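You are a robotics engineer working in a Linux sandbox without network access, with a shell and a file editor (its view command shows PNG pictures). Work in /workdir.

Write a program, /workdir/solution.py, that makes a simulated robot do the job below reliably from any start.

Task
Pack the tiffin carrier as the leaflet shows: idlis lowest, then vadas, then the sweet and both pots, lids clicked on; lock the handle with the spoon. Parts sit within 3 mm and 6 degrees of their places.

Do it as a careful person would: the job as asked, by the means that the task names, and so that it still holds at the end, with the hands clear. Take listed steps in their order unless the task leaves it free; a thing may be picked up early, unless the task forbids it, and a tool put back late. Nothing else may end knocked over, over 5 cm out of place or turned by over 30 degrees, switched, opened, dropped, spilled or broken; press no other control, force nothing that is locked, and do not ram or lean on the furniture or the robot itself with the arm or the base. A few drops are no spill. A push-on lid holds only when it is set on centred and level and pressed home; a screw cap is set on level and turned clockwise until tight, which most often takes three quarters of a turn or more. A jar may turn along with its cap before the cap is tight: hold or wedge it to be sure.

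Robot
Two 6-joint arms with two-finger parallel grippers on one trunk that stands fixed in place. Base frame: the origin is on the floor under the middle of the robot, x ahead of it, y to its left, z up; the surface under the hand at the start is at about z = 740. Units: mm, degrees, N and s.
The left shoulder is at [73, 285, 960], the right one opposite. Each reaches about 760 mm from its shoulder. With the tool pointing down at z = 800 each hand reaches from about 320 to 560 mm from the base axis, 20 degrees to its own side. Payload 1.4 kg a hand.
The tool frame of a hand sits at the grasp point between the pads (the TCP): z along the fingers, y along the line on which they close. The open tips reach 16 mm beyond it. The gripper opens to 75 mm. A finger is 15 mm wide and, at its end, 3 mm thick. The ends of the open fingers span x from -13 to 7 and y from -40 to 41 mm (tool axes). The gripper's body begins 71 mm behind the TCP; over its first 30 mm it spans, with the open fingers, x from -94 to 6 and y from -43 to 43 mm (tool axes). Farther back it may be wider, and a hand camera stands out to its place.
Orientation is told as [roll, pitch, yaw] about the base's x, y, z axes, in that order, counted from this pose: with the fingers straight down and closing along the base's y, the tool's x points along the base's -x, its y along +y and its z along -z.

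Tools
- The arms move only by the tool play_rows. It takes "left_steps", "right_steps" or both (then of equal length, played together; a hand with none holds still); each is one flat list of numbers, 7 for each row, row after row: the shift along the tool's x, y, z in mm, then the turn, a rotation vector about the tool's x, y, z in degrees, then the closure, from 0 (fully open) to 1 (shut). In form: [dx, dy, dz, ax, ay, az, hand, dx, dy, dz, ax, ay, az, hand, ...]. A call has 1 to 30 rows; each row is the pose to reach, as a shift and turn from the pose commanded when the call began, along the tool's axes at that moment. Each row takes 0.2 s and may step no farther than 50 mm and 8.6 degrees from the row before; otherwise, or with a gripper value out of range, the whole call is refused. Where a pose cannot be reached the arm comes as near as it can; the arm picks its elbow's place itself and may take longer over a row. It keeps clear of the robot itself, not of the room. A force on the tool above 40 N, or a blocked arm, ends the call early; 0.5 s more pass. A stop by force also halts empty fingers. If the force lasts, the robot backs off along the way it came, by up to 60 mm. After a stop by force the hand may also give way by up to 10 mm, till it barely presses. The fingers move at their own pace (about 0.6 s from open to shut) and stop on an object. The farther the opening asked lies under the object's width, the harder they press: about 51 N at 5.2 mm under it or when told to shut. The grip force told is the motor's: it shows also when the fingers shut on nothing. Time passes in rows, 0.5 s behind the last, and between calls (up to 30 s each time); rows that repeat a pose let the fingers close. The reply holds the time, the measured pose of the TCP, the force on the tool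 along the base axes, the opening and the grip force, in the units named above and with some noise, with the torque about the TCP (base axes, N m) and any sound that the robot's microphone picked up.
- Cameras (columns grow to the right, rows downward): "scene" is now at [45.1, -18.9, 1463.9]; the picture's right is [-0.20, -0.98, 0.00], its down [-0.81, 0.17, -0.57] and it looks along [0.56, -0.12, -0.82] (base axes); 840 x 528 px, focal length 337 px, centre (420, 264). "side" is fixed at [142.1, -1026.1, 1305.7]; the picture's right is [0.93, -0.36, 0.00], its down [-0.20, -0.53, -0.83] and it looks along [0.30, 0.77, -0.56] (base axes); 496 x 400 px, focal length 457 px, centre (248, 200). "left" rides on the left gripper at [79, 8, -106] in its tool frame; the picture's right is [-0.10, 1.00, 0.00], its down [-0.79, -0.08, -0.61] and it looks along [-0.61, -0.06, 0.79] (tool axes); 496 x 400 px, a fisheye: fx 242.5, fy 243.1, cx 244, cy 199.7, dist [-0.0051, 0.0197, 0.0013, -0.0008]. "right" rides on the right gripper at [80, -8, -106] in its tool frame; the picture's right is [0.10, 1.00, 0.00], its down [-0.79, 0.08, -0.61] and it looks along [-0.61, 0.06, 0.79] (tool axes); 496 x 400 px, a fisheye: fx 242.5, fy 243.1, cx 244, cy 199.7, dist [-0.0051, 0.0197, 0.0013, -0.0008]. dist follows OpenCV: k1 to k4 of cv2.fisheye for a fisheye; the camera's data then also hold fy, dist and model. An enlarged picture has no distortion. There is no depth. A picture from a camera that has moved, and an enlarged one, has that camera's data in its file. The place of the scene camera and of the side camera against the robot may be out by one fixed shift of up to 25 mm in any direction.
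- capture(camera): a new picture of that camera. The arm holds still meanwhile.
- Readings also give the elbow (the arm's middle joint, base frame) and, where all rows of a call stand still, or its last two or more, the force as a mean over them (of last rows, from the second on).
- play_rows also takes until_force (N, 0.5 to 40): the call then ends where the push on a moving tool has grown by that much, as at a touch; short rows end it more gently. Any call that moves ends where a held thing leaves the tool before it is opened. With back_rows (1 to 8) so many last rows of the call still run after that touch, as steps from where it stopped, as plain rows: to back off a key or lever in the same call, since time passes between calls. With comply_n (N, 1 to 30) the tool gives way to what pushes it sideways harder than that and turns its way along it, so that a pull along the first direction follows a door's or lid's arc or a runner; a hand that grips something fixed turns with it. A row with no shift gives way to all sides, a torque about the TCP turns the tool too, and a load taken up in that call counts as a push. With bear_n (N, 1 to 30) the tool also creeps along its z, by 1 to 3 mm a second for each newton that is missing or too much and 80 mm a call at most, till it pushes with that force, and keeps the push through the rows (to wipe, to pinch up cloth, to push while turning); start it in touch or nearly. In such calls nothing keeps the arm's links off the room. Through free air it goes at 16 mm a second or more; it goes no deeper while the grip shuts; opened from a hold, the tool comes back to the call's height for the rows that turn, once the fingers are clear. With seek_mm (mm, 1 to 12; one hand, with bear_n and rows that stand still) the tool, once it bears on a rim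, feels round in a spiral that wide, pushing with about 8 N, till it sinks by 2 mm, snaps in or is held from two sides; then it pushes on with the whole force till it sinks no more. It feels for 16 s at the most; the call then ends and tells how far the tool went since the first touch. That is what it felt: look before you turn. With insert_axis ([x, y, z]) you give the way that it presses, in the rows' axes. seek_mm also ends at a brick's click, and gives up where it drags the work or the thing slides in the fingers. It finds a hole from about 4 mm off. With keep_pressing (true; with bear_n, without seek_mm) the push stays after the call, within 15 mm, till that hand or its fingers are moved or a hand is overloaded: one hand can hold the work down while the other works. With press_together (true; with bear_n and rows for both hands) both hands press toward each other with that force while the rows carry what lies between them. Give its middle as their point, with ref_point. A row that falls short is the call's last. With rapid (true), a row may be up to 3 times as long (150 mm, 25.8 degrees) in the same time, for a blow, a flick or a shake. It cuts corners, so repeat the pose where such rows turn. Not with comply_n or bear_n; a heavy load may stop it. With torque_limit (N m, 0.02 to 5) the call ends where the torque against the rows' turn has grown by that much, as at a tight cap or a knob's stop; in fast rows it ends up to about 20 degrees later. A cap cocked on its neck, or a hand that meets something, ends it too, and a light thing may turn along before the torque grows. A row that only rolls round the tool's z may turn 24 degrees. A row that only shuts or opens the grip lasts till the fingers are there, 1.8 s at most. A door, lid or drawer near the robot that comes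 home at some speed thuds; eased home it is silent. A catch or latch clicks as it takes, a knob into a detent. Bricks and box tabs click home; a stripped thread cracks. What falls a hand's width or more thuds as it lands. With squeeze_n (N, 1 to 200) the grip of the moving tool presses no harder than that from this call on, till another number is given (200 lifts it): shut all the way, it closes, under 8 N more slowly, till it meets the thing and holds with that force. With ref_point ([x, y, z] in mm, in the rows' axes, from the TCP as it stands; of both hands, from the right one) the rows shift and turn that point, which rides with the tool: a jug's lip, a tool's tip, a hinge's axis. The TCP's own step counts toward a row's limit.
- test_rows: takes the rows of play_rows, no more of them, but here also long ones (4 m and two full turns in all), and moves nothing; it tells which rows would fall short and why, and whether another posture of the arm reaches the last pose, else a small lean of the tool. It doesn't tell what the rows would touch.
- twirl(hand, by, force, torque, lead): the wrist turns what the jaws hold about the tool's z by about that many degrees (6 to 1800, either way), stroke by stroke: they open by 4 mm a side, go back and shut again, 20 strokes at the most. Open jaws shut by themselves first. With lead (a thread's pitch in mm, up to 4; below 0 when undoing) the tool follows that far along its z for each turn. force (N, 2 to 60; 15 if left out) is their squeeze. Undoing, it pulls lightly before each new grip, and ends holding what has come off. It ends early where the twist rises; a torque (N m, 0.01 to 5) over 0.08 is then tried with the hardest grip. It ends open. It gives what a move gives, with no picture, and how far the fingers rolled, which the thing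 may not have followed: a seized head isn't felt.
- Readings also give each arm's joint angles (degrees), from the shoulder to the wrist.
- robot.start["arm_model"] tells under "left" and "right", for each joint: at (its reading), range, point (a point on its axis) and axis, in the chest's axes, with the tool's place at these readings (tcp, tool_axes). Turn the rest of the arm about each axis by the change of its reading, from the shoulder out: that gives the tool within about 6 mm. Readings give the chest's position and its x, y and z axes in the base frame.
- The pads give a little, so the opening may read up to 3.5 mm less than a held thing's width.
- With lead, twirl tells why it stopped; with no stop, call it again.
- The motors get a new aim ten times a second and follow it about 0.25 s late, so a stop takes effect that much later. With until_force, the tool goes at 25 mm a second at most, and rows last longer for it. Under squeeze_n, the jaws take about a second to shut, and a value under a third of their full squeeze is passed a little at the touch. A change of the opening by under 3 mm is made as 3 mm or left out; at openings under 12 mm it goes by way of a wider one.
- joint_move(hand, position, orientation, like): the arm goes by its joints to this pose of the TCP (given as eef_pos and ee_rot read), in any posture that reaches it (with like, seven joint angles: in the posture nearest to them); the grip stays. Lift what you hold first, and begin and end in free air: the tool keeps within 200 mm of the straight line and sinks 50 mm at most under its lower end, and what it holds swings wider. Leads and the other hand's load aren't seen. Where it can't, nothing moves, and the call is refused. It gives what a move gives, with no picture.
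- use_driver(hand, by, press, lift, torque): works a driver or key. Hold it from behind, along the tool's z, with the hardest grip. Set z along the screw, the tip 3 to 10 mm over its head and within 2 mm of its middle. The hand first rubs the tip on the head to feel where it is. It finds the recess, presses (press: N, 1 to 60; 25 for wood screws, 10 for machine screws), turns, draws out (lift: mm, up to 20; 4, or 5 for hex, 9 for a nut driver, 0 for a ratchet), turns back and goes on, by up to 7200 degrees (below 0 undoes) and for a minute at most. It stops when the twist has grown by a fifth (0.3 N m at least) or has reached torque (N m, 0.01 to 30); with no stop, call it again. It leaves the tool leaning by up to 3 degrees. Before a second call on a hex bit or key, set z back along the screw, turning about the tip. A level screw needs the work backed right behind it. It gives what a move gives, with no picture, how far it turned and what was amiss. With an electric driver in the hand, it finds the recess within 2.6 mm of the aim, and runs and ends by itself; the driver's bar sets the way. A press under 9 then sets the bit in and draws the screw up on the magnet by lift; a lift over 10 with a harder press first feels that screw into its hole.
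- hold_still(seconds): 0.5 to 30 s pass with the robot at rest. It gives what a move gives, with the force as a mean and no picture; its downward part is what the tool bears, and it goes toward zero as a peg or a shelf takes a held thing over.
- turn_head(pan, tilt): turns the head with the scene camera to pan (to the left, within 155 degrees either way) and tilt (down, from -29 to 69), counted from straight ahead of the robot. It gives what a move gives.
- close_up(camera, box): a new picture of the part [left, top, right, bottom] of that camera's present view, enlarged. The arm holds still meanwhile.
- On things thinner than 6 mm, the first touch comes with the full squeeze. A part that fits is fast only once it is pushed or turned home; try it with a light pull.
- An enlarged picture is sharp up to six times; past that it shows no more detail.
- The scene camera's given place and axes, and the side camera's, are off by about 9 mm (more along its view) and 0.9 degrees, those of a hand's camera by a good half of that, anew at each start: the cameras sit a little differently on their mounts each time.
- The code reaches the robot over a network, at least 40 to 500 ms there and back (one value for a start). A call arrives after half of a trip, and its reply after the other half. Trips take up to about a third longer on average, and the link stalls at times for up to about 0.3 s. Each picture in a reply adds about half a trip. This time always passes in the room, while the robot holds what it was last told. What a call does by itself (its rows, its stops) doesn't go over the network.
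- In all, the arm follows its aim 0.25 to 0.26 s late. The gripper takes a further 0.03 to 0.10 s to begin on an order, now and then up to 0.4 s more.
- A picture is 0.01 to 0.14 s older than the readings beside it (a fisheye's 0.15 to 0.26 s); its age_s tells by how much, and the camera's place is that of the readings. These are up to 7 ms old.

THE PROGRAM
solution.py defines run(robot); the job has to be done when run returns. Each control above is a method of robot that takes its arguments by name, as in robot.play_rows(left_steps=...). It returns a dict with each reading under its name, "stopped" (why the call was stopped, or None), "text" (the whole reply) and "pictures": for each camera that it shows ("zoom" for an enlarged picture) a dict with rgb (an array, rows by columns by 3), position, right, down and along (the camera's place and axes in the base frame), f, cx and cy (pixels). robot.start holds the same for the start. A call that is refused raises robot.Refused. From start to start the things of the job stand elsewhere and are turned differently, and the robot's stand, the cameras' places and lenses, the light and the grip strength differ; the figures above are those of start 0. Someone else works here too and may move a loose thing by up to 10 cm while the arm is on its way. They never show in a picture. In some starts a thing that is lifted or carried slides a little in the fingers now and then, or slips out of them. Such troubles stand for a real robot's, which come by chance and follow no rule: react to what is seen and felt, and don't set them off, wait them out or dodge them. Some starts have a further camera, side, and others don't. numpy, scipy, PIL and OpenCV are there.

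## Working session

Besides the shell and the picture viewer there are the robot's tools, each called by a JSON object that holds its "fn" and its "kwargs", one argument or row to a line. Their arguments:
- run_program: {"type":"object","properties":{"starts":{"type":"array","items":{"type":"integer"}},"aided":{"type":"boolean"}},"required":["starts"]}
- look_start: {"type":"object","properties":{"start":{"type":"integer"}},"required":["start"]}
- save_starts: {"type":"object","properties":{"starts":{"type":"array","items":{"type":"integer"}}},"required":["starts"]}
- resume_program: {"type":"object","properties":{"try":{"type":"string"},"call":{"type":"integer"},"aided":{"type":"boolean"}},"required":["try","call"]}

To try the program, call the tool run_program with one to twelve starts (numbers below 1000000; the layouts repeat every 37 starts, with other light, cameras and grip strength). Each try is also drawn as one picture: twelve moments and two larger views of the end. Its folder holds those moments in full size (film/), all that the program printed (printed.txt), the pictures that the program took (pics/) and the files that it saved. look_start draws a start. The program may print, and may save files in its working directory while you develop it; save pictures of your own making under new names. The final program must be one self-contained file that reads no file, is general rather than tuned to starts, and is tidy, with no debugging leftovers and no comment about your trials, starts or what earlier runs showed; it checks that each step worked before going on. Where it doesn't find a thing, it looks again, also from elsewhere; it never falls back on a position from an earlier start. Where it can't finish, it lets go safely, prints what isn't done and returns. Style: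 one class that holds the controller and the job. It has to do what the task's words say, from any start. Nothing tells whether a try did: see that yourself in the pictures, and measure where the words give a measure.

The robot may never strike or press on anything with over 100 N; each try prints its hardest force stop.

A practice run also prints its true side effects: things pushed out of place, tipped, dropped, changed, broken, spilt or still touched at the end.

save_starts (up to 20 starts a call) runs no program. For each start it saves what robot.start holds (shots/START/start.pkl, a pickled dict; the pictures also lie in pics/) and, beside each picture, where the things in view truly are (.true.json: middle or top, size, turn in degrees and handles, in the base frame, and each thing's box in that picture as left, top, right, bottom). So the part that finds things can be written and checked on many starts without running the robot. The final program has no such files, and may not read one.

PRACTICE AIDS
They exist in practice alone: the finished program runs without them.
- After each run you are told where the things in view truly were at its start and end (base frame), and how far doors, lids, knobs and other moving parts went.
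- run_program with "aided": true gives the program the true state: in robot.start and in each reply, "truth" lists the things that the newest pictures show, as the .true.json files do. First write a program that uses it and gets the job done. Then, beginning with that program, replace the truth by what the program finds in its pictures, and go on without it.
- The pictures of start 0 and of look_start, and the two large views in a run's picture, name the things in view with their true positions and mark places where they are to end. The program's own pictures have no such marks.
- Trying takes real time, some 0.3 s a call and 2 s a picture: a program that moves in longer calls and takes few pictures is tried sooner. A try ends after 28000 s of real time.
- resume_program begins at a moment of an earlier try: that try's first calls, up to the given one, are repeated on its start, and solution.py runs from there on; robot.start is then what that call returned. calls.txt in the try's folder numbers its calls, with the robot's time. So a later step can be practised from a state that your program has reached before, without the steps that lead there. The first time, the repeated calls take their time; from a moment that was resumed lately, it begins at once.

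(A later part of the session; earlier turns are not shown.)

```bash
cd /workdir; sed -n 330,721p src/j_job.py
```

```text
        return self.check_slide(hand, cake, went)

    def check_slide(self, hand, piece, way):
        """Measures a piece that was to slide this way; returns how far it lies from there."""
        self.world.rename(piece, pose(inverse(piece.pose)[:3, :3] @ way))
        self.world.loosen(piece, np.array([1, 1, 0, 0, 0, 0]) * (1.5 + 0.07 * np.linalg.norm(way)))
        self.nudged()
        expected = piece.local[:3, 3].copy()
        self.check_tin(hand, piece)
        self.note("slide error", self.off(piece, expected))
        return self.off(piece, expected)

    def touch_top(self, piece, stroke):
        """Brings shut fingers just over a piece, where they have room for a stroke; returns the hand and its pose on it."""
        tin, points = self.tins[-1], self.things_skin([piece], piece.position)
        touch = lambda *way: grip(piece.position + piece.shape.height * UP, FINGERTIP, *way)
        best = (-self.FREE, 0, None, None)

        def improved(hand, way):
            T, cost = touch(*way), 0.06 * np.abs(way[1:]).sum()
            poses = [shifted(T, stroke - 3 * UP), raised(T, -3), shifted(T, stroke + 40 * UP), raised(T, 40)]
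            room = min(self.room_along(hand, poses, 0, points, floor=max(best[0] + cost, -1)), 10)
            return (room - cost, room, hand, way) if room > max(best[0] + cost, -1) else best

        for hand, *way in product(self.hands_for(piece), range(0, 360, 15), (0, 8, 16, 24, 32), (0, 11, -11, 20, -20)):
            best = improved(hand, np.array(way, float))
        for scale, step in product((1, 1, 0.5) if best[2] else (), product((-6, 0, 6), (-4, 0, 4), (-3, 0, 3))):
            best = improved(best[2], best[3] + scale * np.array(step))
        _, room, hand, way = best
        if room < 1.5:
            raise Trouble(f"no room for the fingers on the {piece.kind}")
        self.note("touch", hand, room, way)
        self.make_way(hand)
        self.set_gap(hand, 0, squeeze_n=30)
        self.travel(hand, raised(touch(*way), 45))
        self.watcher([hand], [tin, piece], tin.local[:3, 3] + 45 * UP, 85, marks=2)()
        if self.reach(hand, raised(touch(*way), 5), 1.0) > 4:
            raise Trouble(f"something is in the way of the fingers over the {piece.kind}")
        return hand, touch(*way)

    def lift_off(self, hand, command):
        """Takes the push off the fingers and draws them up from where they are."""
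        here = self.arms[hand].pose
        self.play(hand, [blend(command, here, share) for share in (0.3, 0.6, 0.8, 1)] + [raised(here, up) for up in (3, 8, 16, 28, 45)])
        self.nudged()

    def drag(self, piece, spot):
        """Slides a piece to a spot of its tin under a light touch of the shut fingers."""
        aim = lambda: (moved(self.tins[-1].pose, spot) - piece.position) * [1, 1, 0]
        hand, touch = self.touch_top(piece, aim())
        arm, stroke, command = self.arms[hand], aim(), raised(touch, -self.LIGHT)
        self.glide(hand, command, step=1.5)
        start, onward = arm.position, stroke
        self.note("touched", start - touch[:3, 3], self.reply[hand + "_wrist_force"])
        for _ in range(5):
            shares = np.linspace(0, 1, 2 + int(np.linalg.norm(onward) / 1.5))[1:]
            self.play(hand, [shifted(command, share * onward) for share in shares])
            command, short = shifted(command, onward), (start + stroke - arm.position) * [1, 1, 0]
            self.note("dragged", stroke, short, arm.position[2] - touch[2, 3], self.reply[hand + "_wrist_force"])
            if np.linalg.norm(short) < 0.5:
                break
            onward = np.clip(0.9 * short, -3, 3)
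        went = (arm.position - start) * [1, 1, 0]
        self.lift_off(hand, command)
        self.check_slide(hand, piece, went)

    def off(self, piece, spot):
        """How far a piece lies beside its spot."""
        return (piece.local[:3, 3] - spot) * [1, 1, 0]

    def put_right(self, piece):
        """One try at bringing a piece to its spot; what it then is off by is allowed for the next time.

        Beside the front spots the fingers have no room round a cake, so it is pushed there. It cannot be
        pushed back from the wall, so a long push stops short of the spot.
        """
        spot, allowance = self.homes[piece], self.allowances[piece]
        distance = np.linalg.norm(self.off(piece, spot))
        if piece.kind not in CAKES or spot[1] > 0:
            self.check_tin(self.set_in(piece, self.tins[-1], spot - allowance), piece)
            error, gain = self.off(piece, spot), 0.5
        elif distance > 16:
            error, gain = self.push(piece, spot + [-1.6 * np.sign(spot[0]), 7, 0], allowance), 0.3
        else:
            error, gain = self.push(piece, spot, allowance), 0.65
        if error is not None:
            self.allowances[piece] = np.clip(allowance + gain * error, -2.3, 2.3)
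        elif distance > 2.4:
            self.drag(piece, spot)

    def tidy_tin(self, newest, within):
        """Moves the pieces in the topmost tin till all lie at their spots, the newest one within so much if it can."""
        for attempt in range(11):
            excess = {piece: np.linalg.norm(self.off(piece, self.homes[piece]))
                      - min((within if piece is newest else 2.3) + 0.15 * attempt, 2.9)
                      for piece in self.contents() if piece in self.homes}
            self.note("off", *[self.off(piece, self.homes[piece])[:2] for piece in excess], self.allowances[newest][:2])
            worst = max(excess, key=excess.get)
            if excess[worst] < 0:
                return
            self.put_right(worst)
        raise Trouble(f"the {worst.kind} is not at its place")

    def put_in(self, kind, spot, first=None):
        """Brings a piece to its spot of the topmost tin; a cake for the front is first set down where there is room."""
        piece, tin = self.choose(kind), self.tins[-1]
        # A tin has a little play in the frame; half of that is made up for.
        spot = spot - np.clip(0.5 * tin.local[:3, 3], -0.7, 0.7) * [1, 1, 0]
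        self.homes[piece], self.allowances[piece] = spot, spot * [0.025, 0.025, 0] * (first is None)
        first = spot - self.allowances[piece] if first is None else np.array(first)
        self.check_tin("left" if piece.parent is tin else self.set_in(piece, tin, first), piece)
        self.tidy_tin(piece, 1.5 if kind in CAKES and spot[1] < 0 else 1.8)

    def press(self, cap):
        """Presses a pot's lid straight down with the shut fingers, till it snaps or the push is too hard."""
        hand, touch = self.touch_top(cap, np.zeros(3))
        arm, command = self.arms[hand], raised(touch, -3)
        self.glide(hand, command, step=1.5)
        start, rest = arm.position, np.array(self.reply[hand + "_wrist_force"]) * [0.5, 0.5, 0]
        for deeper in [8] * 4 + [5] * 22:
            force = self.reply[hand + "_wrist_force"] - rest
            self.note("press", arm.position - touch[:3, 3], command[:3, 3] - touch[:3, 3], force)
            if self.snapped or force[2] > 31:
                break
            command = shifted(command, np.r_[np.clip(0.6 * (force + start - arm.position)[:2], -3, 3), -deeper])
            self.play(hand, [command] * 2)
        self.lift_off(hand, command)
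        self.world.loosen(cap, [1.5, 1.5, 3, 2, 2, 0])
        return hand

    def cap_pot(self, spot):
        """Sets a lid on the pot at this spot and presses it home; from then on the two are one piece."""
        cap, tin = self.choose("cap"), self.tins[-1]
        pot = min((thing for thing in self.things if thing.kind == "pot"),
                  key=lambda pot: np.linalg.norm(pot.position - moved(tin.pose, spot)))
        for _ in range(3):
            if pot.parent is cap:
                break
            self.snapped = False
            self.check_tin(self.set_in(cap, pot, (CAP_SEAT + 2) * UP), cap)
            self.note("cap on pot", to_vector(inverse(pot.pose) @ cap.pose))
            hand = self.press(cap)
            if self.snapped:
                self.world.rename(cap, pose(-CAP_SEAT * UP))
                self.rest_on(cap, tin, TIN_FLOOR)
                self.world.put(pot, pose(), np.full(6, 0.1), cap)
                self.disregarded.add(pot)
                cap.shape, self.homes[cap], self.allowances[cap] = CLOSED_POT, self.homes[pot], spot * [0.025, 0.025, 0]
            self.check_tin(hand, cap)
        if pot.parent is not cap:
            self.tumbled.add(cap)
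            raise Trouble("a pot's lid does not click on")
        self.tidy_tin(cap, 2.1)

    # ------------------------------------------------------------ the job: closing the carrier

    def put_lid(self):
        """The lid only just fits between the uprights: it goes down beside them and slides in."""
        lid, frame = self.choose("lid"), self.frame
        over = UPRIGHT_TOP - LID_SEAT
        hand, turned = self.fetch(lid, lambda: raised(frame.pose, LID_SEAT), over + 15)
        place = lambda: raised(frame.pose, LID_SEAT) @ turned
        aside = 30 * np.sign(moved(inverse(frame.pose), SHOULDER[hand])[1])
        watch = self.watcher([hand, "scene"], [frame, self.tins[-1], lid], (LID_SEAT + 25) * UP, 100, marks=2)
        self.travel(hand, self.tool_for(hand, frame.pose @ pose((0, aside, UPRIGHT_TOP + 15)) @ turned))
        self.insert(hand, place, [((0, aside, over + 12), 1.5), ((0, aside, 18), 1.0), ((0, 0, 14), 0.7)], watch)
        self.seat(hand, place())
        self.leave_on_frame(hand, pose(), 45, 12)
        self.confirm_seat(hand, lid, self.inspect(hand, lid, [frame]), LID_SEAT)
        self.disregarded |= set(self.contents())

    def watch_from_side(self, busy):
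        """Sets the left camera where it sees the near upright's top from the side, clear of the right hand's poses."""
        centre = moved(self.frame.pose, [UPRIGHT_X - 15, 0, SPOON_SEAT])
        ways = [self.frame.pose[:3, :3] @ aimed(yaw, tilt)[:, 2] for yaw in (90, 75) for tilt in (52, 62)]
        avoid = np.vstack([moved(T, GRIPPER_SKIN) for T in busy])
        self.travel("left", self.viewpoint("left", centre, ways, (200, 240, 280), avoid))

    def wiggle_down(self, hand, touch):
        """Works the handle's slots over the uprights' tops, which they meet at this pose; returns whether it sank."""
        across = self.frame.pose[:3, 0]
        for swings in ([0, 0, 0], [2, -2, 3, -3, 4, -4, 0]):
            self.play(hand, [raised(shifted(touch, swing * across), -min(2 + 2.5 * i, 7)) for i, swing in enumerate(swings)])
            self.note("wiggle", self.arms[hand].position - touch[:3, 3], self.reply[hand + "_wrist_force"])
            if self.arms[hand].position[2] < touch[2, 3] - 4.5:
                return True
        return False

    def put_handle(self):
        handle, frame = self.choose("handle"), self.frame
        over = UPRIGHT_TOP - HANDLE_SEAT
        hand, turned = self.fetch(handle, lambda: raised(frame.pose, HANDLE_SEAT), over + 15, ("right",))
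        place = lambda: raised(frame.pose, HANDLE_SEAT) @ turned
        self.travel(hand, raised(self.tool_for(hand, place()), over + 15))
        self.watch_from_side([self.tool_for(hand, place())])
        watch = self.watcher([hand, "left"], [frame, handle], [20, 0, UPRIGHT_TOP - 10], 100)
        for _ in range(4):
            self.insert(hand, place, [((over + 10) * UP, 1.2), ((over + 3) * UP, 0.5)], watch)
            if self.wiggle_down(hand, raised(self.tool_for(hand, place()), over)):
                break
            self.lift_clear(hand)
            self.nudged()
            self.world.loosen(handle, [2] * 6)
        else:
            raise Trouble("the handle does not go over the uprights")
        self.insert(hand, place, [(7 * UP, 1.5)], watch)
        self.seat(hand, place())
        self.leave_on_frame(hand, turned, 40, 14)
        centre = moved(frame.pose, HANDLE_SEAT * UP)
        seen = self.look("left", [frame, handle], centre, 100) + self.look(hand, [frame, handle])
        self.confirm_seat(hand, handle, seen, HANDLE_SEAT)

    def spoon_at(self, tip, rise=0.0):
        """The spoon's pose on its way through the uprights, by the place of its tip along the frame."""
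        return self.frame.pose @ pose((tip + SPOON_TIP, 0, SPOON_SEAT + rise), yaw=180)

    def lead_spoon(self, hand, spoon):
        """Leads the spoon's tip from stop to stop, each just before or just behind something that it has to pass."""
        for tip, rise in ((UPRIGHT_X + 16, 3), (UPRIGHT_X + 5, 1.2), (UPRIGHT_X - 8, 1.2), (34, 1), (-34, 1),
                          (-UPRIGHT_X + 7, 1), (-UPRIGHT_X - 7, 1)):
            middle = [(tip + UPRIGHT_X) / 2 + 15, 0, SPOON_SEAT - 10]
            watch = self.watcher(["left", "scene"], [self.frame, spoon], middle, 125)
            if not self.lower(hand, partial(self.spoon_at, tip), [(rise * UP, 0.6)], watch):
                return False
            self.note("spoon", to_vector(inverse(self.spoon_at(tip)) @ spoon.pose))
        return True

    def thread_spoon(self):
        """Takes the spoon by its neck and threads it through both uprights, as far as the fingers let it."""
        spoon, hand = self.choose("spoon"), "right"
        neck = [grip(np.array([SPOON_NECK + 8, 0, 3]), (4.5, 13.5), 0, tilt) for tilt in (34, 38)]
        self.fetch(spoon, lambda: self.spoon_at(UPRIGHT_X + 20), 20, (hand,), neck)
        self.travel(hand, self.tool_for(hand, self.spoon_at(UPRIGHT_X + 22, 8)))
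        self.watch_from_side([self.tool_for(hand, self.spoon_at(tip)) for tip in (-70, 0, 80)])
        for _ in range(3):
            if self.lead_spoon(hand, spoon):
                self.leave_on_frame(hand, pose(), 30, 10)
                return
            self.lift_clear(hand)
            self.nudged()
            self.world.loosen(spoon, [2] * 6)
            self.look_at_load(hand)
        raise Trouble("the spoon does not go through the uprights")

    def push_spoon_home(self):
        spoon, hand = next(thing for thing in self.things if thing.kind == "spoon"), "right"
        bowl = lambda: spoon.pose @ grip(np.array([-75, 0, 4]), (1, 9), 0, 36)
        watch = self.watcher(["left", "scene"], [spoon, self.frame], [40, 0, SPOON_SEAT - 10], 125)
        for _ in range(4):
            self.world.loosen(spoon, [1.5, 0.5, 0.5, 1, 0.5, 0.5])
            watch()
            short = spoon.local[0, 3] - SPOON_HOME
            self.note("spoon", to_vector(inverse(self.spoon_at(SPOON_HOME - SPOON_TIP)) @ spoon.pose))
            if abs(short) < 1.3:
                return
            self.set_gap(hand, 44)
            self.reach(hand, raised(bowl(), 25), 1.5)
            self.reach(hand, bowl(), 0.7, step=4)
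            self.set_gap(hand, 0, squeeze_n=12)
            end = shifted(self.arms[hand].pose, -short * self.frame.pose[:3, 0])
            self.reach(hand, end, 0.6, step=1.5)
            self.set_gap(hand, 44)
            self.glide(hand, raised(end, 30))
            self.world.rename(spoon, pose((short, 0, 0)))
            self.nudged()
        raise Trouble("the spoon is not pushed home")

    # ------------------------------------------------------------ the job as a whole

    def note(self, *words):
        pass

    def get_ready(self):
        for hand in HANDS:
            self.park(hand)
        self.find_all()

    def steps(self):
        """The job in the leaflet's order: what each step is called, and the step."""
        steps = [("finding the parts", self.get_ready),
                 ("checking the hands", lambda: [self.calibrate(hand) for hand in HANDS]),
                 ("the frame", self.set_up_frame)]
        for level, kind in enumerate(CAKES):
            steps += [(f"the tin for the {kind}s", partial(self.stack_tin, level)),
                      (f"the first {kind}", partial(self.put_in, kind, FRONT_LEFT, (-13, 12, TIN_FLOOR))),
                      (f"the second {kind}", partial(self.put_in, kind, FRONT_RIGHT, (14.5, 15.5, TIN_FLOOR))),
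                      (f"the third {kind}", partial(self.put_in, kind, BACK))]
        return steps + [
            ("the top tin", partial(self.stack_tin, 2)),
            ("the sweet", partial(self.put_in, "laddoo", BACK)),
            ("the first pot", partial(self.put_in, "pot", FRONT_LEFT)),
            ("the second pot", partial(self.put_in, "pot", FRONT_RIGHT)),
            ("the first pot's lid", partial(self.cap_pot, FRONT_LEFT)),
            ("the second pot's lid", partial(self.cap_pot, FRONT_RIGHT)),
            ("the carrier's lid", self.put_lid),
            ("the handle", self.put_handle),
            ("threading the spoon", self.thread_spoon),
            ("pushing the spoon home", self.push_spoon_home),
            ("clearing the hands", lambda: [self.park(hand) for hand in HANDS[::-1]])]

    def empty_hand(self, hand):
        """Draws a hand up from where it works and puts its load, if it has one, on a free spot of the table."""
        thing = self.held[hand]
        if self.arms[hand].position[2] < TABLE + 240:
            self.lift_clear(hand)
        if thing is not None:
            self.make_way(hand)
            holding = lambda grip: [SimpleNamespace(hand=hand, grip=grip, take_room=self.FREE)]
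            level = self.way_to_table(thing, holding(inverse(thing.local)))
            way = level or self.way_to_table(thing, holding(self.grips[hand]))
            if way is None:
                raise Trouble(f"no free spot for the {thing.kind}")
            place = way.place
            if not level:
                # It has swung round in the fingers too far to be set down level.
                place = place @ self.grips[hand] @ thing.local
                place = raised(place, max(TABLE + 2 - moved(place, thing.shape.skin)[:, 2].min(), 2))
            self.put_on_table(hand, place)

    def find_in_carrier(self, hand, thing):
        """Looks for a thing on or in the topmost part of the carrier, at each height at which it could lie."""
        top, small = (self.tins or [self.frame])[-1], thing.shape.radius < 50
        heights = {"tin": [TIN_PITCH if self.tins else BASE_FLOOR], "lid": [TIN_PITCH], "spoon": [],
                   "handle": [HANDLE_SEAT - top.local[2, 3]], "cap": [TIN_FLOOR + CAP_SEAT + 2, TIN_FLOOR, TIN_FLOOR + 12]
                   }.get(thing.kind, [TIN_FLOOR, TIN_FLOOR + 20])
        last = inverse(top.pose) @ thing.pose
        for doubt, height in product((1, 5), heights):
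            guess = pose(np.r_[last[:2, 3] * small, height], yaw=heading(last[:, 0]))
            self.world.put(thing, guess, [11, 11, doubt, doubt, doubt, 5], top)
            if thing in self.inspect(hand, top, [thing]) and thing.local[2, 3] > min(heights) - 3 and not (small and (
                    np.linalg.norm(thing.local[:2, 3]) + thing.shape.width / 2 > 59
                    or any(np.linalg.norm(piece.position - thing.position) < 18 for piece in self.contents()
                           if piece is not thing and piece.kind == thing.kind))):
                self.world.attach(thing, top if small else self.frame)
                return True
        return False

    def find_fallen(self):
        """Looks for a thing that got away: in the carrier if it was over that, else on the table."""
        hand, thing = self.fallen
        near = thing is not self.frame and np.linalg.norm((thing.position - self.frame.position)[:2]) < 70
        if not (near and self.find_in_carrier(hand, thing)):
            self.world.attach(thing, None)
            self.find_again(thing)
        self.tumbled.add(thing)
        self.fallen = None

    def recover(self):
        """Gets both hands empty and clear, and finds out anew where things are."""
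        for hand in HANDS:
            self.empty_hand(hand)
        if self.tins:
            self.find_stack()
        if self.fallen:
            self.find_fallen()
        if self.frame:
            self.survey([kind for kind, shape in SHAPES.items() if shape.grips and self.loose(kind)
                         and not (self.tins and kind == "frame")])

    def attempt(self, name, step):
        """Does a step, anew if it goes wrong; returns whether it is done."""
        self.current, self.tried = None, []
        for tries in range(self.TRIES):
            try:
                if tries:
                    self.recover()
                step()
                return True
            except Exception as trouble:
                print(f"{name}: {trouble}")
        return False

    def give_up(self):
        for hand in HANDS:
            for move in (self.empty_hand, self.park):
                try:
                    move(hand)
                except Exception as trouble:
                    print(f"clearing the {hand} hand: {trouble}")

    def pack(self):
        steps = self.steps()
        for done, (name, step) in enumerate(steps):
            if not self.attempt(name, step):
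                self.give_up()
                print("Not done: " + ", ".join(name for name, _ in steps[done:]))
                return
        print("The tiffin carrier is packed and locked.")


def run(robot):
    TiffinPacker(robot).pack()
```

```bash
cd /workdir; sed -n 1,420p src/i_carry.py
```

```text
    # ------------------------------------------------------------ choosing grips and places

    def hover(self, thing, grip):
        """How far above a grip the fingertips are well clear of the thing."""
        return min(thing.shape.height, 60 + grip[2, 3]) - moved(grip, [0, 0, 15])[2] + 24

    def opening(self, thing):
        """How wide the fingers go round a thing; in a tin there is little room."""
        return thing.shape.width + 7 if thing.parent is not None and thing.shape.pinch else thing.shape.opening

    def best_of(self, hand, thing, grip, poses, points, rises, gap):
        """Of these poses of a thing, the one in which a grip has most room: that room and the pose."""
        best = (-5.0, None)
        for T in sorted(poses, key=lambda T: abs(wrap(heading(-(T @ grip)[:, 0]) - heading(T[:3, 3] - SHOULDER[hand])))):
            own = moved(T, thing.shape.skin[::3]) if thing.shape.height > 45 else None
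            room = self.room_along(hand, [raised(T @ grip, rises[0])], gap, points, own, best[0])
            if room > best[0]:
                room = min(room, self.room_along(hand, [raised(T @ grip, rise) for rise in rises[1:]], gap, points,
                                                 None, best[0]))
            if room > best[0]:
                best = (room, T)
            if room > 14:
                break
        return best

    def ways_to_take(self, thing, ways, at=None):
        """Rates hands and grips for a thing as it lies, or as it would lie at another pose."""
        at = thing.pose if at is None else at
        points, rated = self.things_skin([thing], at[:3, 3]), []
        for way in ways:
            rise = self.hover(thing, way.grip)
            room, T = self.best_of(way.hand, thing, way.grip, [at @ S for S in turns_of(thing.shape)],
                                   points, (0, rise, rise / 2), self.opening(thing))
            if T is not None:
                rated.append(SimpleNamespace(**{**vars(way), "take_room": room, "symmetry": inverse(at) @ T}))
        return rated

    def ways_to_put(self, thing, ways, place, rise):
        """Rates hands and grips for setting a thing down at a place, coming from this high above; the best first."""
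        points, rated = self.things_skin([thing], place[:3, 3]), []
        for way in ways:
            room, T = self.best_of(way.hand, thing, way.grip, [place @ S for S in turns_of(thing.shape)],
                                   points, (0, rise, rise / 3, 2 * rise / 3), thing.shape.width + 6)
            if T is not None:
                rated.append(SimpleNamespace(**{**vars(way), "put_room": room, "place": T}))
        return sorted(rated, key=lambda way: -way.put_room)

    def tuned(self, thing, way, rise):
        """Searches round a way of setting down a round thing for the turn, lean and pad point with most room."""
        pinch, place, points = thing.shape.pinch, way.place, self.things_skin([thing], way.place[:3, 3])
        here = np.r_[0, to_polar(way.grip)[4:], 0]
        low, high = [-40, -10, -pinch.side, -pinch.play], [40, 50, pinch.side, pinch.play]
        for scale in (1, 1, 1, 0.5, 0.5):
            for trial in np.unique(np.clip(here + scale * np.array(list(product(
                    (-5, 0, 5), (-4, 0, 4), (-2, 0, 2), (-2, 0, 2)))), low, high), axis=0):
                T, grip = place @ pose(yaw=trial[0]), pinch.grip(*trial[1:])
                room = self.room_along(way.hand, [raised(T @ grip, rise * share) for share in (0, 1, 0.33, 0.67)],
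                                       thing.shape.width + 6, points, floor=way.put_room + 0.1)
                if room > way.put_room + 0.1:
                    here, way = trial, SimpleNamespace(hand=way.hand, grip=grip, place=T, put_room=room)
        return way

    @staticmethod
    def merit(way):
        """Room counts most; then an upright hand, whose camera sees more."""
        return (min(way.take_room, 8) + min(way.put_room, 12) + 0.1 * min(way.take_room, way.put_room, 20)
                - 0.03 * abs(lean(way.grip) - 160))

    @staticmethod
    def all_ways(grips, hands=HANDS):
        return [SimpleNamespace(hand=hand, grip=grip) for hand in hands for grip in grips]

    def keep_free(self):
        """Circles on the table that must stay free round the frame: its own, and that of the leaning hand."""
        spot = self.frame_place
        return [] if spot is None else [(spot[:3, 3], 66.0), (moved(spot, [0, -135, 0]), 35.0)]

    def spots(self, thing):
        """Free places on the table for a thing, those with most room round them and nearest to it first."""
        shape, options = thing.shape, []
        space = self.view.space([other for other in self.things if other is not thing and other not in self.disregarded])
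        spine = np.outer(np.linspace(-1, 1, 7), [shape.footprint[:, 0].max() - shape.breadth, 0, 0])
        zones = [] if thing is self.frame else self.keep_free() + self.reserved
        for x, y in product(range(240, 660, 20), range(-600, 440, 20)):
            for yaw in range(0, shape.period or 1, 30) if space([x, y])[0] > shape.breadth + 14 else ():
                T = pose((x, y, TABLE), yaw=yaw)
                room = min([space(moved(T, spine)).min()] + [
                    np.linalg.norm((moved(T, spine) - centre)[:, :2], axis=1).min() - radius
                    for centre, radius in zones]) - shape.breadth
                if room > 14:
                    options.append((min(room, 45) - 0.08 * np.linalg.norm(T[:3, 3] - thing.position), T))
        return [T for _, T in sorted(options, key=lambda option: -option[0])]

    def way_to_table(self, thing, ways, wanted=(), posture=np.eye(4)):
        """One of these ways, with a free spot for the thing from which one of the wanted ways can take it; or None.

        Where the fingers reach below the thing, it is let go that much above the table.
        """
        drop = np.clip(0.6 - max(moved(way.grip, gripper_corners(thing.shape.width))[:, 2].min() for way in ways), 0, 15)
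        tight = []
        for spot in self.spots(thing):
            if wanted and not any(way.take_room > 8 and self.well_within_reach(way.hand, spot @ way.symmetry @ way.grip)
                                  for way in self.ways_to_take(thing, wanted[:4], spot)):
                continue
            way = max(self.ways_to_put(thing, ways, raised(spot, drop) @ posture, 40), key=self.merit, default=None)
            if way is not None and way.put_room > 8:
                return way
            if way is not None and way.put_room > 2:
                tight.append(way)
        return max(tight, key=lambda way: round(way.put_room), default=None)

    def clear_spot(self, thing, ways, wanted):
        """Moves as few small things as need be, so that there is such a spot."""
        small = [other for other in self.loose("pot", "cap", "laddoo", "handle") if other is not thing]
        self.disregarded |= set(small)
        way = self.way_to_table(thing, ways, wanted)
        for other in small if way else ():
            self.disregarded.remove(other)
            despite = self.way_to_table(thing, ways, wanted)
            if despite is None:
                self.disregarded.add(other)
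            way = despite or way
        in_way = [other for other in small if other in self.disregarded]
        self.disregarded -= set(small)
        if way is None:
            raise Trouble(f"no free spot for the {thing.kind}")
        self.reserved = [(way.place[:3, 3], thing.shape.radius + 25)]
        try:
            for other in in_way:
                self.move_aside(other)
        finally:
            self.reserved = []

    def move_aside(self, thing, wanted=()):
        """Moves a thing to a free spot, from which one of the wanted ways can take it."""
        grips = thing.shape.grips + thing.shape.backhand_grips
        ways = sorted(self.ways_to_take(thing, self.all_ways(grips)), key=lambda way: -way.take_room)
        if not ways or ways[0].take_room < 3:
            self.pull_nearer(thing)
            return
        ways = [way for way in ways if way.take_room >= min(10, 0.7 * ways[0].take_room)]
        ways = ways[::1 + len(ways) // 10]
        way = self.way_to_table(thing, ways, wanted)
        if way is None and self.reserved:
            raise Trouble(f"no free spot for the {thing.kind}")
        if way is None:
            self.clear_spot(thing, ways, wanted)
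        elif self.take(thing, way):
            self.put_on_table(way.hand, way.place)

    def stand_up(self, thing):
        """Takes a toppled thing, and swings the hand over till it can drop back onto its foot."""
        if thing.kind == "pot" and not self.find_mouth(thing):
            return
        ways = [way for way in self.ways_to_take(thing, self.all_ways(thing.shape.grips)) if way.take_room > 3]
        wanted = [grip(42 * UP, (-2, 5), yaw, 15) for yaw in (0, 180) if thing.kind == "handle"]
        way = ways and self.way_to_table(thing, ways, self.all_ways(wanted, ("right",)), thing.shape.righting)
        if not way:
            self.move_aside(thing, self.all_ways(thing.shape.grips[:4], self.nearer_first(thing.position)[:1]))
        elif self.take(thing, way):
            self.lower_to_table(way.hand, way.place)
            self.release(way.hand, 50, 20, unit(0.2 * UP - self.arms[way.hand].pose[:3, 2]))
            self.find_again(thing)

    def path_over(self, thing, way):
        """The tool's path that stands a flat thing on its end and, letting it pivot in the fingers, lays it over; or None."""
        lever, points = thing.shape.lever, self.things_skin([thing])
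        places = [spot @ S for spot in self.spots(thing) for S in turns_of(thing.shape)[::3]]
        for swing in lever.swings:
            rises = np.linspace(lean(way.grip) + swing, np.arcsin(13 / lever.length) / DEG, 14)
            arc = lever.end + lever.length * np.c_[np.cos(rises * DEG), np.zeros(14), np.sin(rises * DEG)]
            arc = np.vstack([np.linspace(arc[0] - [2.5 * lever.press, 0, 0], arc[0], 8), arc[1:]])
            path = [grip(point, (2, 11), 0, tilt) for point, tilt in zip(arc, np.interp(range(21), [10, 20], [swing, -25]))]
            for place in places[:2500]:
                poses = [place @ T for T in path]
                if self.room_along(way.hand, poses[::4] + [raised(poses[0], 25)], thing.shape.width + 14, points, floor=9) > 9:
                    self.note("over", swing, rises[0], place[:3, 3], heading(place[:, 0]))
                    return poses
        return None

    def turn_up(self, thing):
        """Sees to it that a flat thing that has fallen lies face up."""
        if thing.parent is not None:
            self.move_aside(thing)
            return
        face_down = self.lies_face_down(thing)
        if face_down is False:
            self.tumbled.remove(thing)
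        if not face_down:
            return
        for way in self.ways_to_take(thing, self.all_ways(thing.shape.lever.grips, self.nearer_first(thing.position))):
            path = way.take_room > 3 and self.path_over(thing, way)
            if path:
                break
        else:
            self.move_aside(thing, self.all_ways(thing.shape.lever.grips))
            return
        hand, lever = way.hand, thing.shape.lever
        if self.take(thing, way, lever.squeeze):
            self.travel(hand, raised(path[0], 25))
            self.reach(hand, raised(path[0], 8), 2)
            self.let_go(hand)
            depths = np.interp(range(21), [12, 20], [lever.press, 4])
            self.play(hand, path[:1] + [raised(T, -depth) for T, depth in zip(path, depths)])
            self.set_gap(hand, thing.shape.opening)
            self.glide(hand, raised(path[-1], 40), step=6)
            self.find_again(thing)

    def fetch(self, thing, place, rise, hands=HANDS, grips=None):
        """Takes a thing up in a grip that suits its place, by way of the table if need be.

        Returns the hand, and the turn against its place with which the thing is to be set down.
        """
        for _ in range(12):
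            if thing.shape.righting is not None:
                self.stand_up(thing)
                continue
            if thing in self.tumbled and thing.shape.lever:
                self.turn_up(thing)
                continue
            spot = place()
            ways = self.ways_to_put(thing, self.all_ways(grips or thing.shape.grips, hands), spot, rise)
            if ways and thing.shape.pinch and ways[0].put_room < 9:
                firsts = ways[:2] + [way for way in ways[2:] if way.hand != ways[0].hand][:2] + ways[2:8:3]
                ways = sorted(ways + [self.tuned(thing, way, rise) for way in firsts], key=lambda way: -way.put_room)
            if not ways or ways[0].put_room < 1:
                raise Trouble(f"no grip suits the {thing.kind}'s place")
            ways = [way for way in ways if way.put_room >= min(9, 0.75 * ways[0].put_room)]
            tool = lambda way: thing.pose @ way.symmetry @ way.grip
            way = max(self.ways_to_take(thing, ways), default=None,
                      key=lambda way: self.merit(way) - 3 * sum(strayed(tool(way), T) < 8 for T in self.tried))
            if way is None or way.take_room < (3 if thing.parent is None else 1):
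                self.move_aside(thing, ways)
                continue
            self.tried.append(tool(way))
            if self.take(thing, way):
                return way.hand, inverse(spot) @ way.place
        raise Trouble(f"could not take up the {thing.kind}")

    # ------------------------------------------------------------ taking and putting

    def shut_on(self, hand, thing, squeeze):
        """Shuts the fingers on a thing, on food anew till the grip is light but sure; returns whether they hold it."""
        arm, shape = self.arms[hand], thing.shape
        self.set_gap(hand, 0, squeeze_n=squeeze)
        for again in (1, 2, 3) if squeeze == SOFT else ():
            if 1.6 < self.reply[hand + "_finger_force"] < 7.2 or arm.gap < shape.least_gap:
                break
            self.set_gap(hand, self.opening(thing) + 1.1 * again)
            self.set_gap(hand, 0, squeeze_n=SOFT)
        return shape.least_gap < arm.gap < shape.width + 5

    def sure_of(self, hand, thing):
        """Looks whether a thing that the hand has come to is still there; if not, finds it anew.

        A place at which the hand twice sees nothing of it no longer counts.
        """
        again = thing is self.doubted[0] and np.linalg.norm(thing.position - self.doubted[1]) < 15
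        if self.look_at(hand, thing, 0.3 if again else 0.42) or thing.parent is not None:
            return True
        if again:
            self.refuted.setdefault(thing.kind, []).append(thing.position)
        self.doubted = thing, thing.position
        self.find_again(thing)
        return False

    def grasp(self, thing, way, squeeze=None):
        """Grips a thing; returns False, knowing anew where it lies, if that did not work."""
        hand, arm = way.hand, self.arms[way.hand]
        self.make_way(hand)
        self.world.rename(thing, way.symmetry)
        planned, rise = thing.pose @ way.grip, self.hover(thing, way.grip)
        goal = lambda height: raised(thing.pose @ way.grip, height)
        self.set_gap(hand, self.opening(thing))
        self.travel(hand, goal(rise))
        if (not self.sure_of(hand, thing) or strayed(goal(0), planned) > 14
                or not self.can_reach(hand, goal(0), goal(20), goal(rise))):
            return False
        self.reach(hand, goal(rise), within=6)
        if self.reach(hand, goal(20), within=2.5) < 6:
            self.look_at(hand, thing)
        if self.reach(hand, goal(20), within=4) > 6 or self.reach(hand, goal(0), 1.2 if thing.shape.pinch else 1.8, step=5) > 4.5:
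            raise Trouble(f"something is in the way of the fingers at the {thing.kind}")
        if thing.kind == "spoon" and thing.position[2] < TABLE + 2:
            self.glide(hand, goal(-2), step=1)
        if not self.shut_on(hand, thing, squeeze or thing.shape.squeeze):
            self.set_gap(hand, self.opening(thing))
            self.glide(hand, raised(arm.pose, rise))
            self.world.loosen(thing, [6, 6, 0.2, 0.1, 0.1, 6])
            return False
        self.world.attach(thing, arm)
        self.held[hand], self.grips[hand], self.bare_lead[hand] = thing, way.grip, self.lead[hand]
        self.world.loosen(thing, [1.2, 1.2, 0.6, 1.5, 1.5, 1.5])
        self.world.constrain(arm, thing, way.grip, [self.FREE, 0.5] + [self.FREE] * 4)
        return True

    def take(self, thing, way, squeeze=None):
        """Grips a thing and lifts it; one that slides down in the fingers over the table is set back at once."""
        hand, arm, from_table = way.hand, self.arms[way.hand], thing.parent is None
        if not self.grasp(thing, way, squeeze):
            return False
        height, as_gripped = thing.position[2], thing.local
        self.lift_clear(hand)
        self.look_at_load(hand)
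        if not from_table or (arm.pose @ as_gripped)[2, 3] - thing.position[2] < 7.5:
            return True
        self.glide(hand, raised(arm.pose, height - thing.position[2] - 2), step=4)
        self.leave_on_table(hand)
        return False

    def lift_clear(self, hand):
        """Draws the hand straight up; a load between the uprights until it is above what it was set on.

        The spoon is drawn out of the uprights first.
        """
        arm, load, height = self.arms[hand], self.held[hand], 30.0
        if load and load.kind == "spoon":
            along_frame, beside, above = moved(inverse(self.frame.pose), load.position)
            if np.hypot(beside, above - SPOON_SEAT) < 25 and along_frame < UPRIGHT_X + 20 + SPOON_TIP:
                way = (UPRIGHT_X + 20 + SPOON_TIP - along_frame) * self.frame.pose[:3, 0]
                self.glide(hand, shifted(arm.pose, way), step=4)
        elif load not in (None, self.frame) and np.linalg.norm((load.position - self.frame.position)[:2]) < 60:
            top = TABLE + UPRIGHT_TOP if load.shape.radius > 50 else self.tins[-1].position[2] + TIN_HEIGHT
            height = max(top + 15 - load.position[2], 5)
        self.glide(hand, raised(arm.pose, height), step=6)

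    def look_at_load(self, hand):
        """Measures how a thing sits in the fingers, unless the camera has a tin's rim edge-on."""
        thing = self.held[hand]
        if thing.kind != "tin" or lean(thing.local) > 143:
            self.world.loosen(thing, [0.5] * 6)
            self.look_at(hand, thing)

    def tool_for(self, hand, place):
        """Where the tool has to be for its load to be at a place; food may hang a few degrees askew."""
        load = self.held[hand]
        askew = to_vector(self.grips[hand] @ load.local) * [0, 0, 0, 1, 1, 1] * (load.kind in FOOD)
        return place @ from_vector(askew * 5 / max(np.linalg.norm(askew), 5)) @ inverse(load.local)

    def release(self, hand, rise, extra=6.0, way=UP):
        """Opens the fingers a little and draws the hand straight away."""
        arm, width = self.arms[hand], self.held[hand].shape.width
        self.let_go(hand)
        self.set_gap(hand, max(arm.gap, width) + extra)
        start = arm.pose
        self.play(hand, [shifted(start, far * way) for far in np.r_[2:13:3, 18:rise:8, rise]])

    def put_on_table(self, hand, place):
        self.lower_to_table(hand, place)
        self.leave_on_table(hand)

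    def lower_to_table(self, hand, place):
        self.travel(hand, raised(self.tool_for(hand, place), 35))
        self.look_at_load(hand)
        self.reach(hand, raised(self.tool_for(hand, place), 7), within=2)
        self.glide(hand, raised(self.tool_for(hand, place), -2.5), step=2)

    def leave_on_table(self, hand):
        thing = self.held[hand]
        self.release(hand, self.hover(thing, inverse(thing.local)), 14)
        self.world.loosen(thing, [2, 2, 3, 3, 3, 2])
        self.stand(thing)
        if not self.look_at(hand, thing):
            self.find_again(thing)

    def plan_pull(self, hand, thing, radius, height, overhang):
        """The best stroke of the shut fingers laid on a thing: a function that gives their pose on it, and the move."""
        outward, points = heading(thing.position - SHOULDER[hand]), self.things_skin([thing], thing.position)
        space, options = self.view.space([other for other in self.things if other is not thing]), []
        section = box((-5.4, 6.5), (-3, 3), (15 - overhang,))

        def touch(way, R):
            corners = section @ R.T
            return pose(thing.position + radius * way + height * UP - np.r_[corners[:, :2].mean(0), corners[:, 2].min()], R)

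        for off, length in product(range(-45, 46, 15), (20, 35, 55, 80)):
            way = -along(outward + off)
            if space(thing.position + np.outer(np.linspace(10, length, 8), way)).min() < thing.shape.breadth + 5:
                continue
            for tilt, roll in product(range(40, 77, 4), (0, 90, -90)):
                R = aimed(outward, tilt) @ turn(2, roll)
                stroke = [shifted(touch(way, R), far * way + up * UP) for far in (0, length) for up in (35, 0)]
                room = self.room_along(hand, stroke, 0, points, floor=2)
                if room > 2:
                    gain = min(length, 2 * thing.shape.radius - 10) * np.cos(off * DEG) - 0.1 * length
                    options.append((gain + 3 * min(room, 12) - 0.2 * abs(off) - 0.1 * abs(roll) - 0.1 * tilt,
                                    (partial(touch, way, R), length * way)))
        return max(options, key=lambda option: option[0], default=(0, None))[1]

    def pull_nearer(self, thing):
        """Drags a thing that is too far to be gripped toward the nearer shoulder."""
        hand = self.nearer_first(thing.position)[0]
        pulls = PULLS.get(thing.kind, ()) if thing.shape.righting is None else [(-8, thing.shape.height, 9, 8)]
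        for *contact, press in pulls if thing.parent is None else ():
            plan = self.plan_pull(hand, thing, *contact)
            if plan is not None:
                break
        else:
            raise Trouble(f"the {thing.kind} is out of reach")
        touch, move = plan
        planned = touch()
        self.note("pull", thing.kind, hand, contact, move, wrap(heading(-move) - heading(thing.position - SHOULDER[hand])), lean(planned), planned[2, 1])
        self.make_way(hand)
        self.set_gap(hand, 0, squeeze_n=10)
        self.travel(hand, raised(planned, 35))
        if not self.sure_of(hand, thing) or strayed(touch(), planned) > 14 or not self.can_reach(hand, touch()):
            return
        self.reach(hand, raised(touch(), 10), within=2)
        start = raised(touch(), -press)
        self.glide(hand, start, step=2)
        self.note("pull touch", self.arms[hand].position - touch()[:3, 3], self.reply[hand + "_wrist_force"])
        self.play(hand, [shifted(start, share * move) for share in np.linspace(0, 1, 1 + round(np.linalg.norm(move) / 4))[1:]])
        self.note("pulled", self.arms[hand].position - touch()[:3, 3], self.reply[hand + "_wrist_force"])
        self.glide(hand, raised(self.arms[hand].pose, 40), step=6)
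        self.world.rename(thing, pose(inverse(thing.pose)[:3, :3] @ move))
        self.world.loosen(thing, [8, 8, 0, 0, 0, 6])
        if not self.look_at(hand, thing):
            self.find_again(thing)
```

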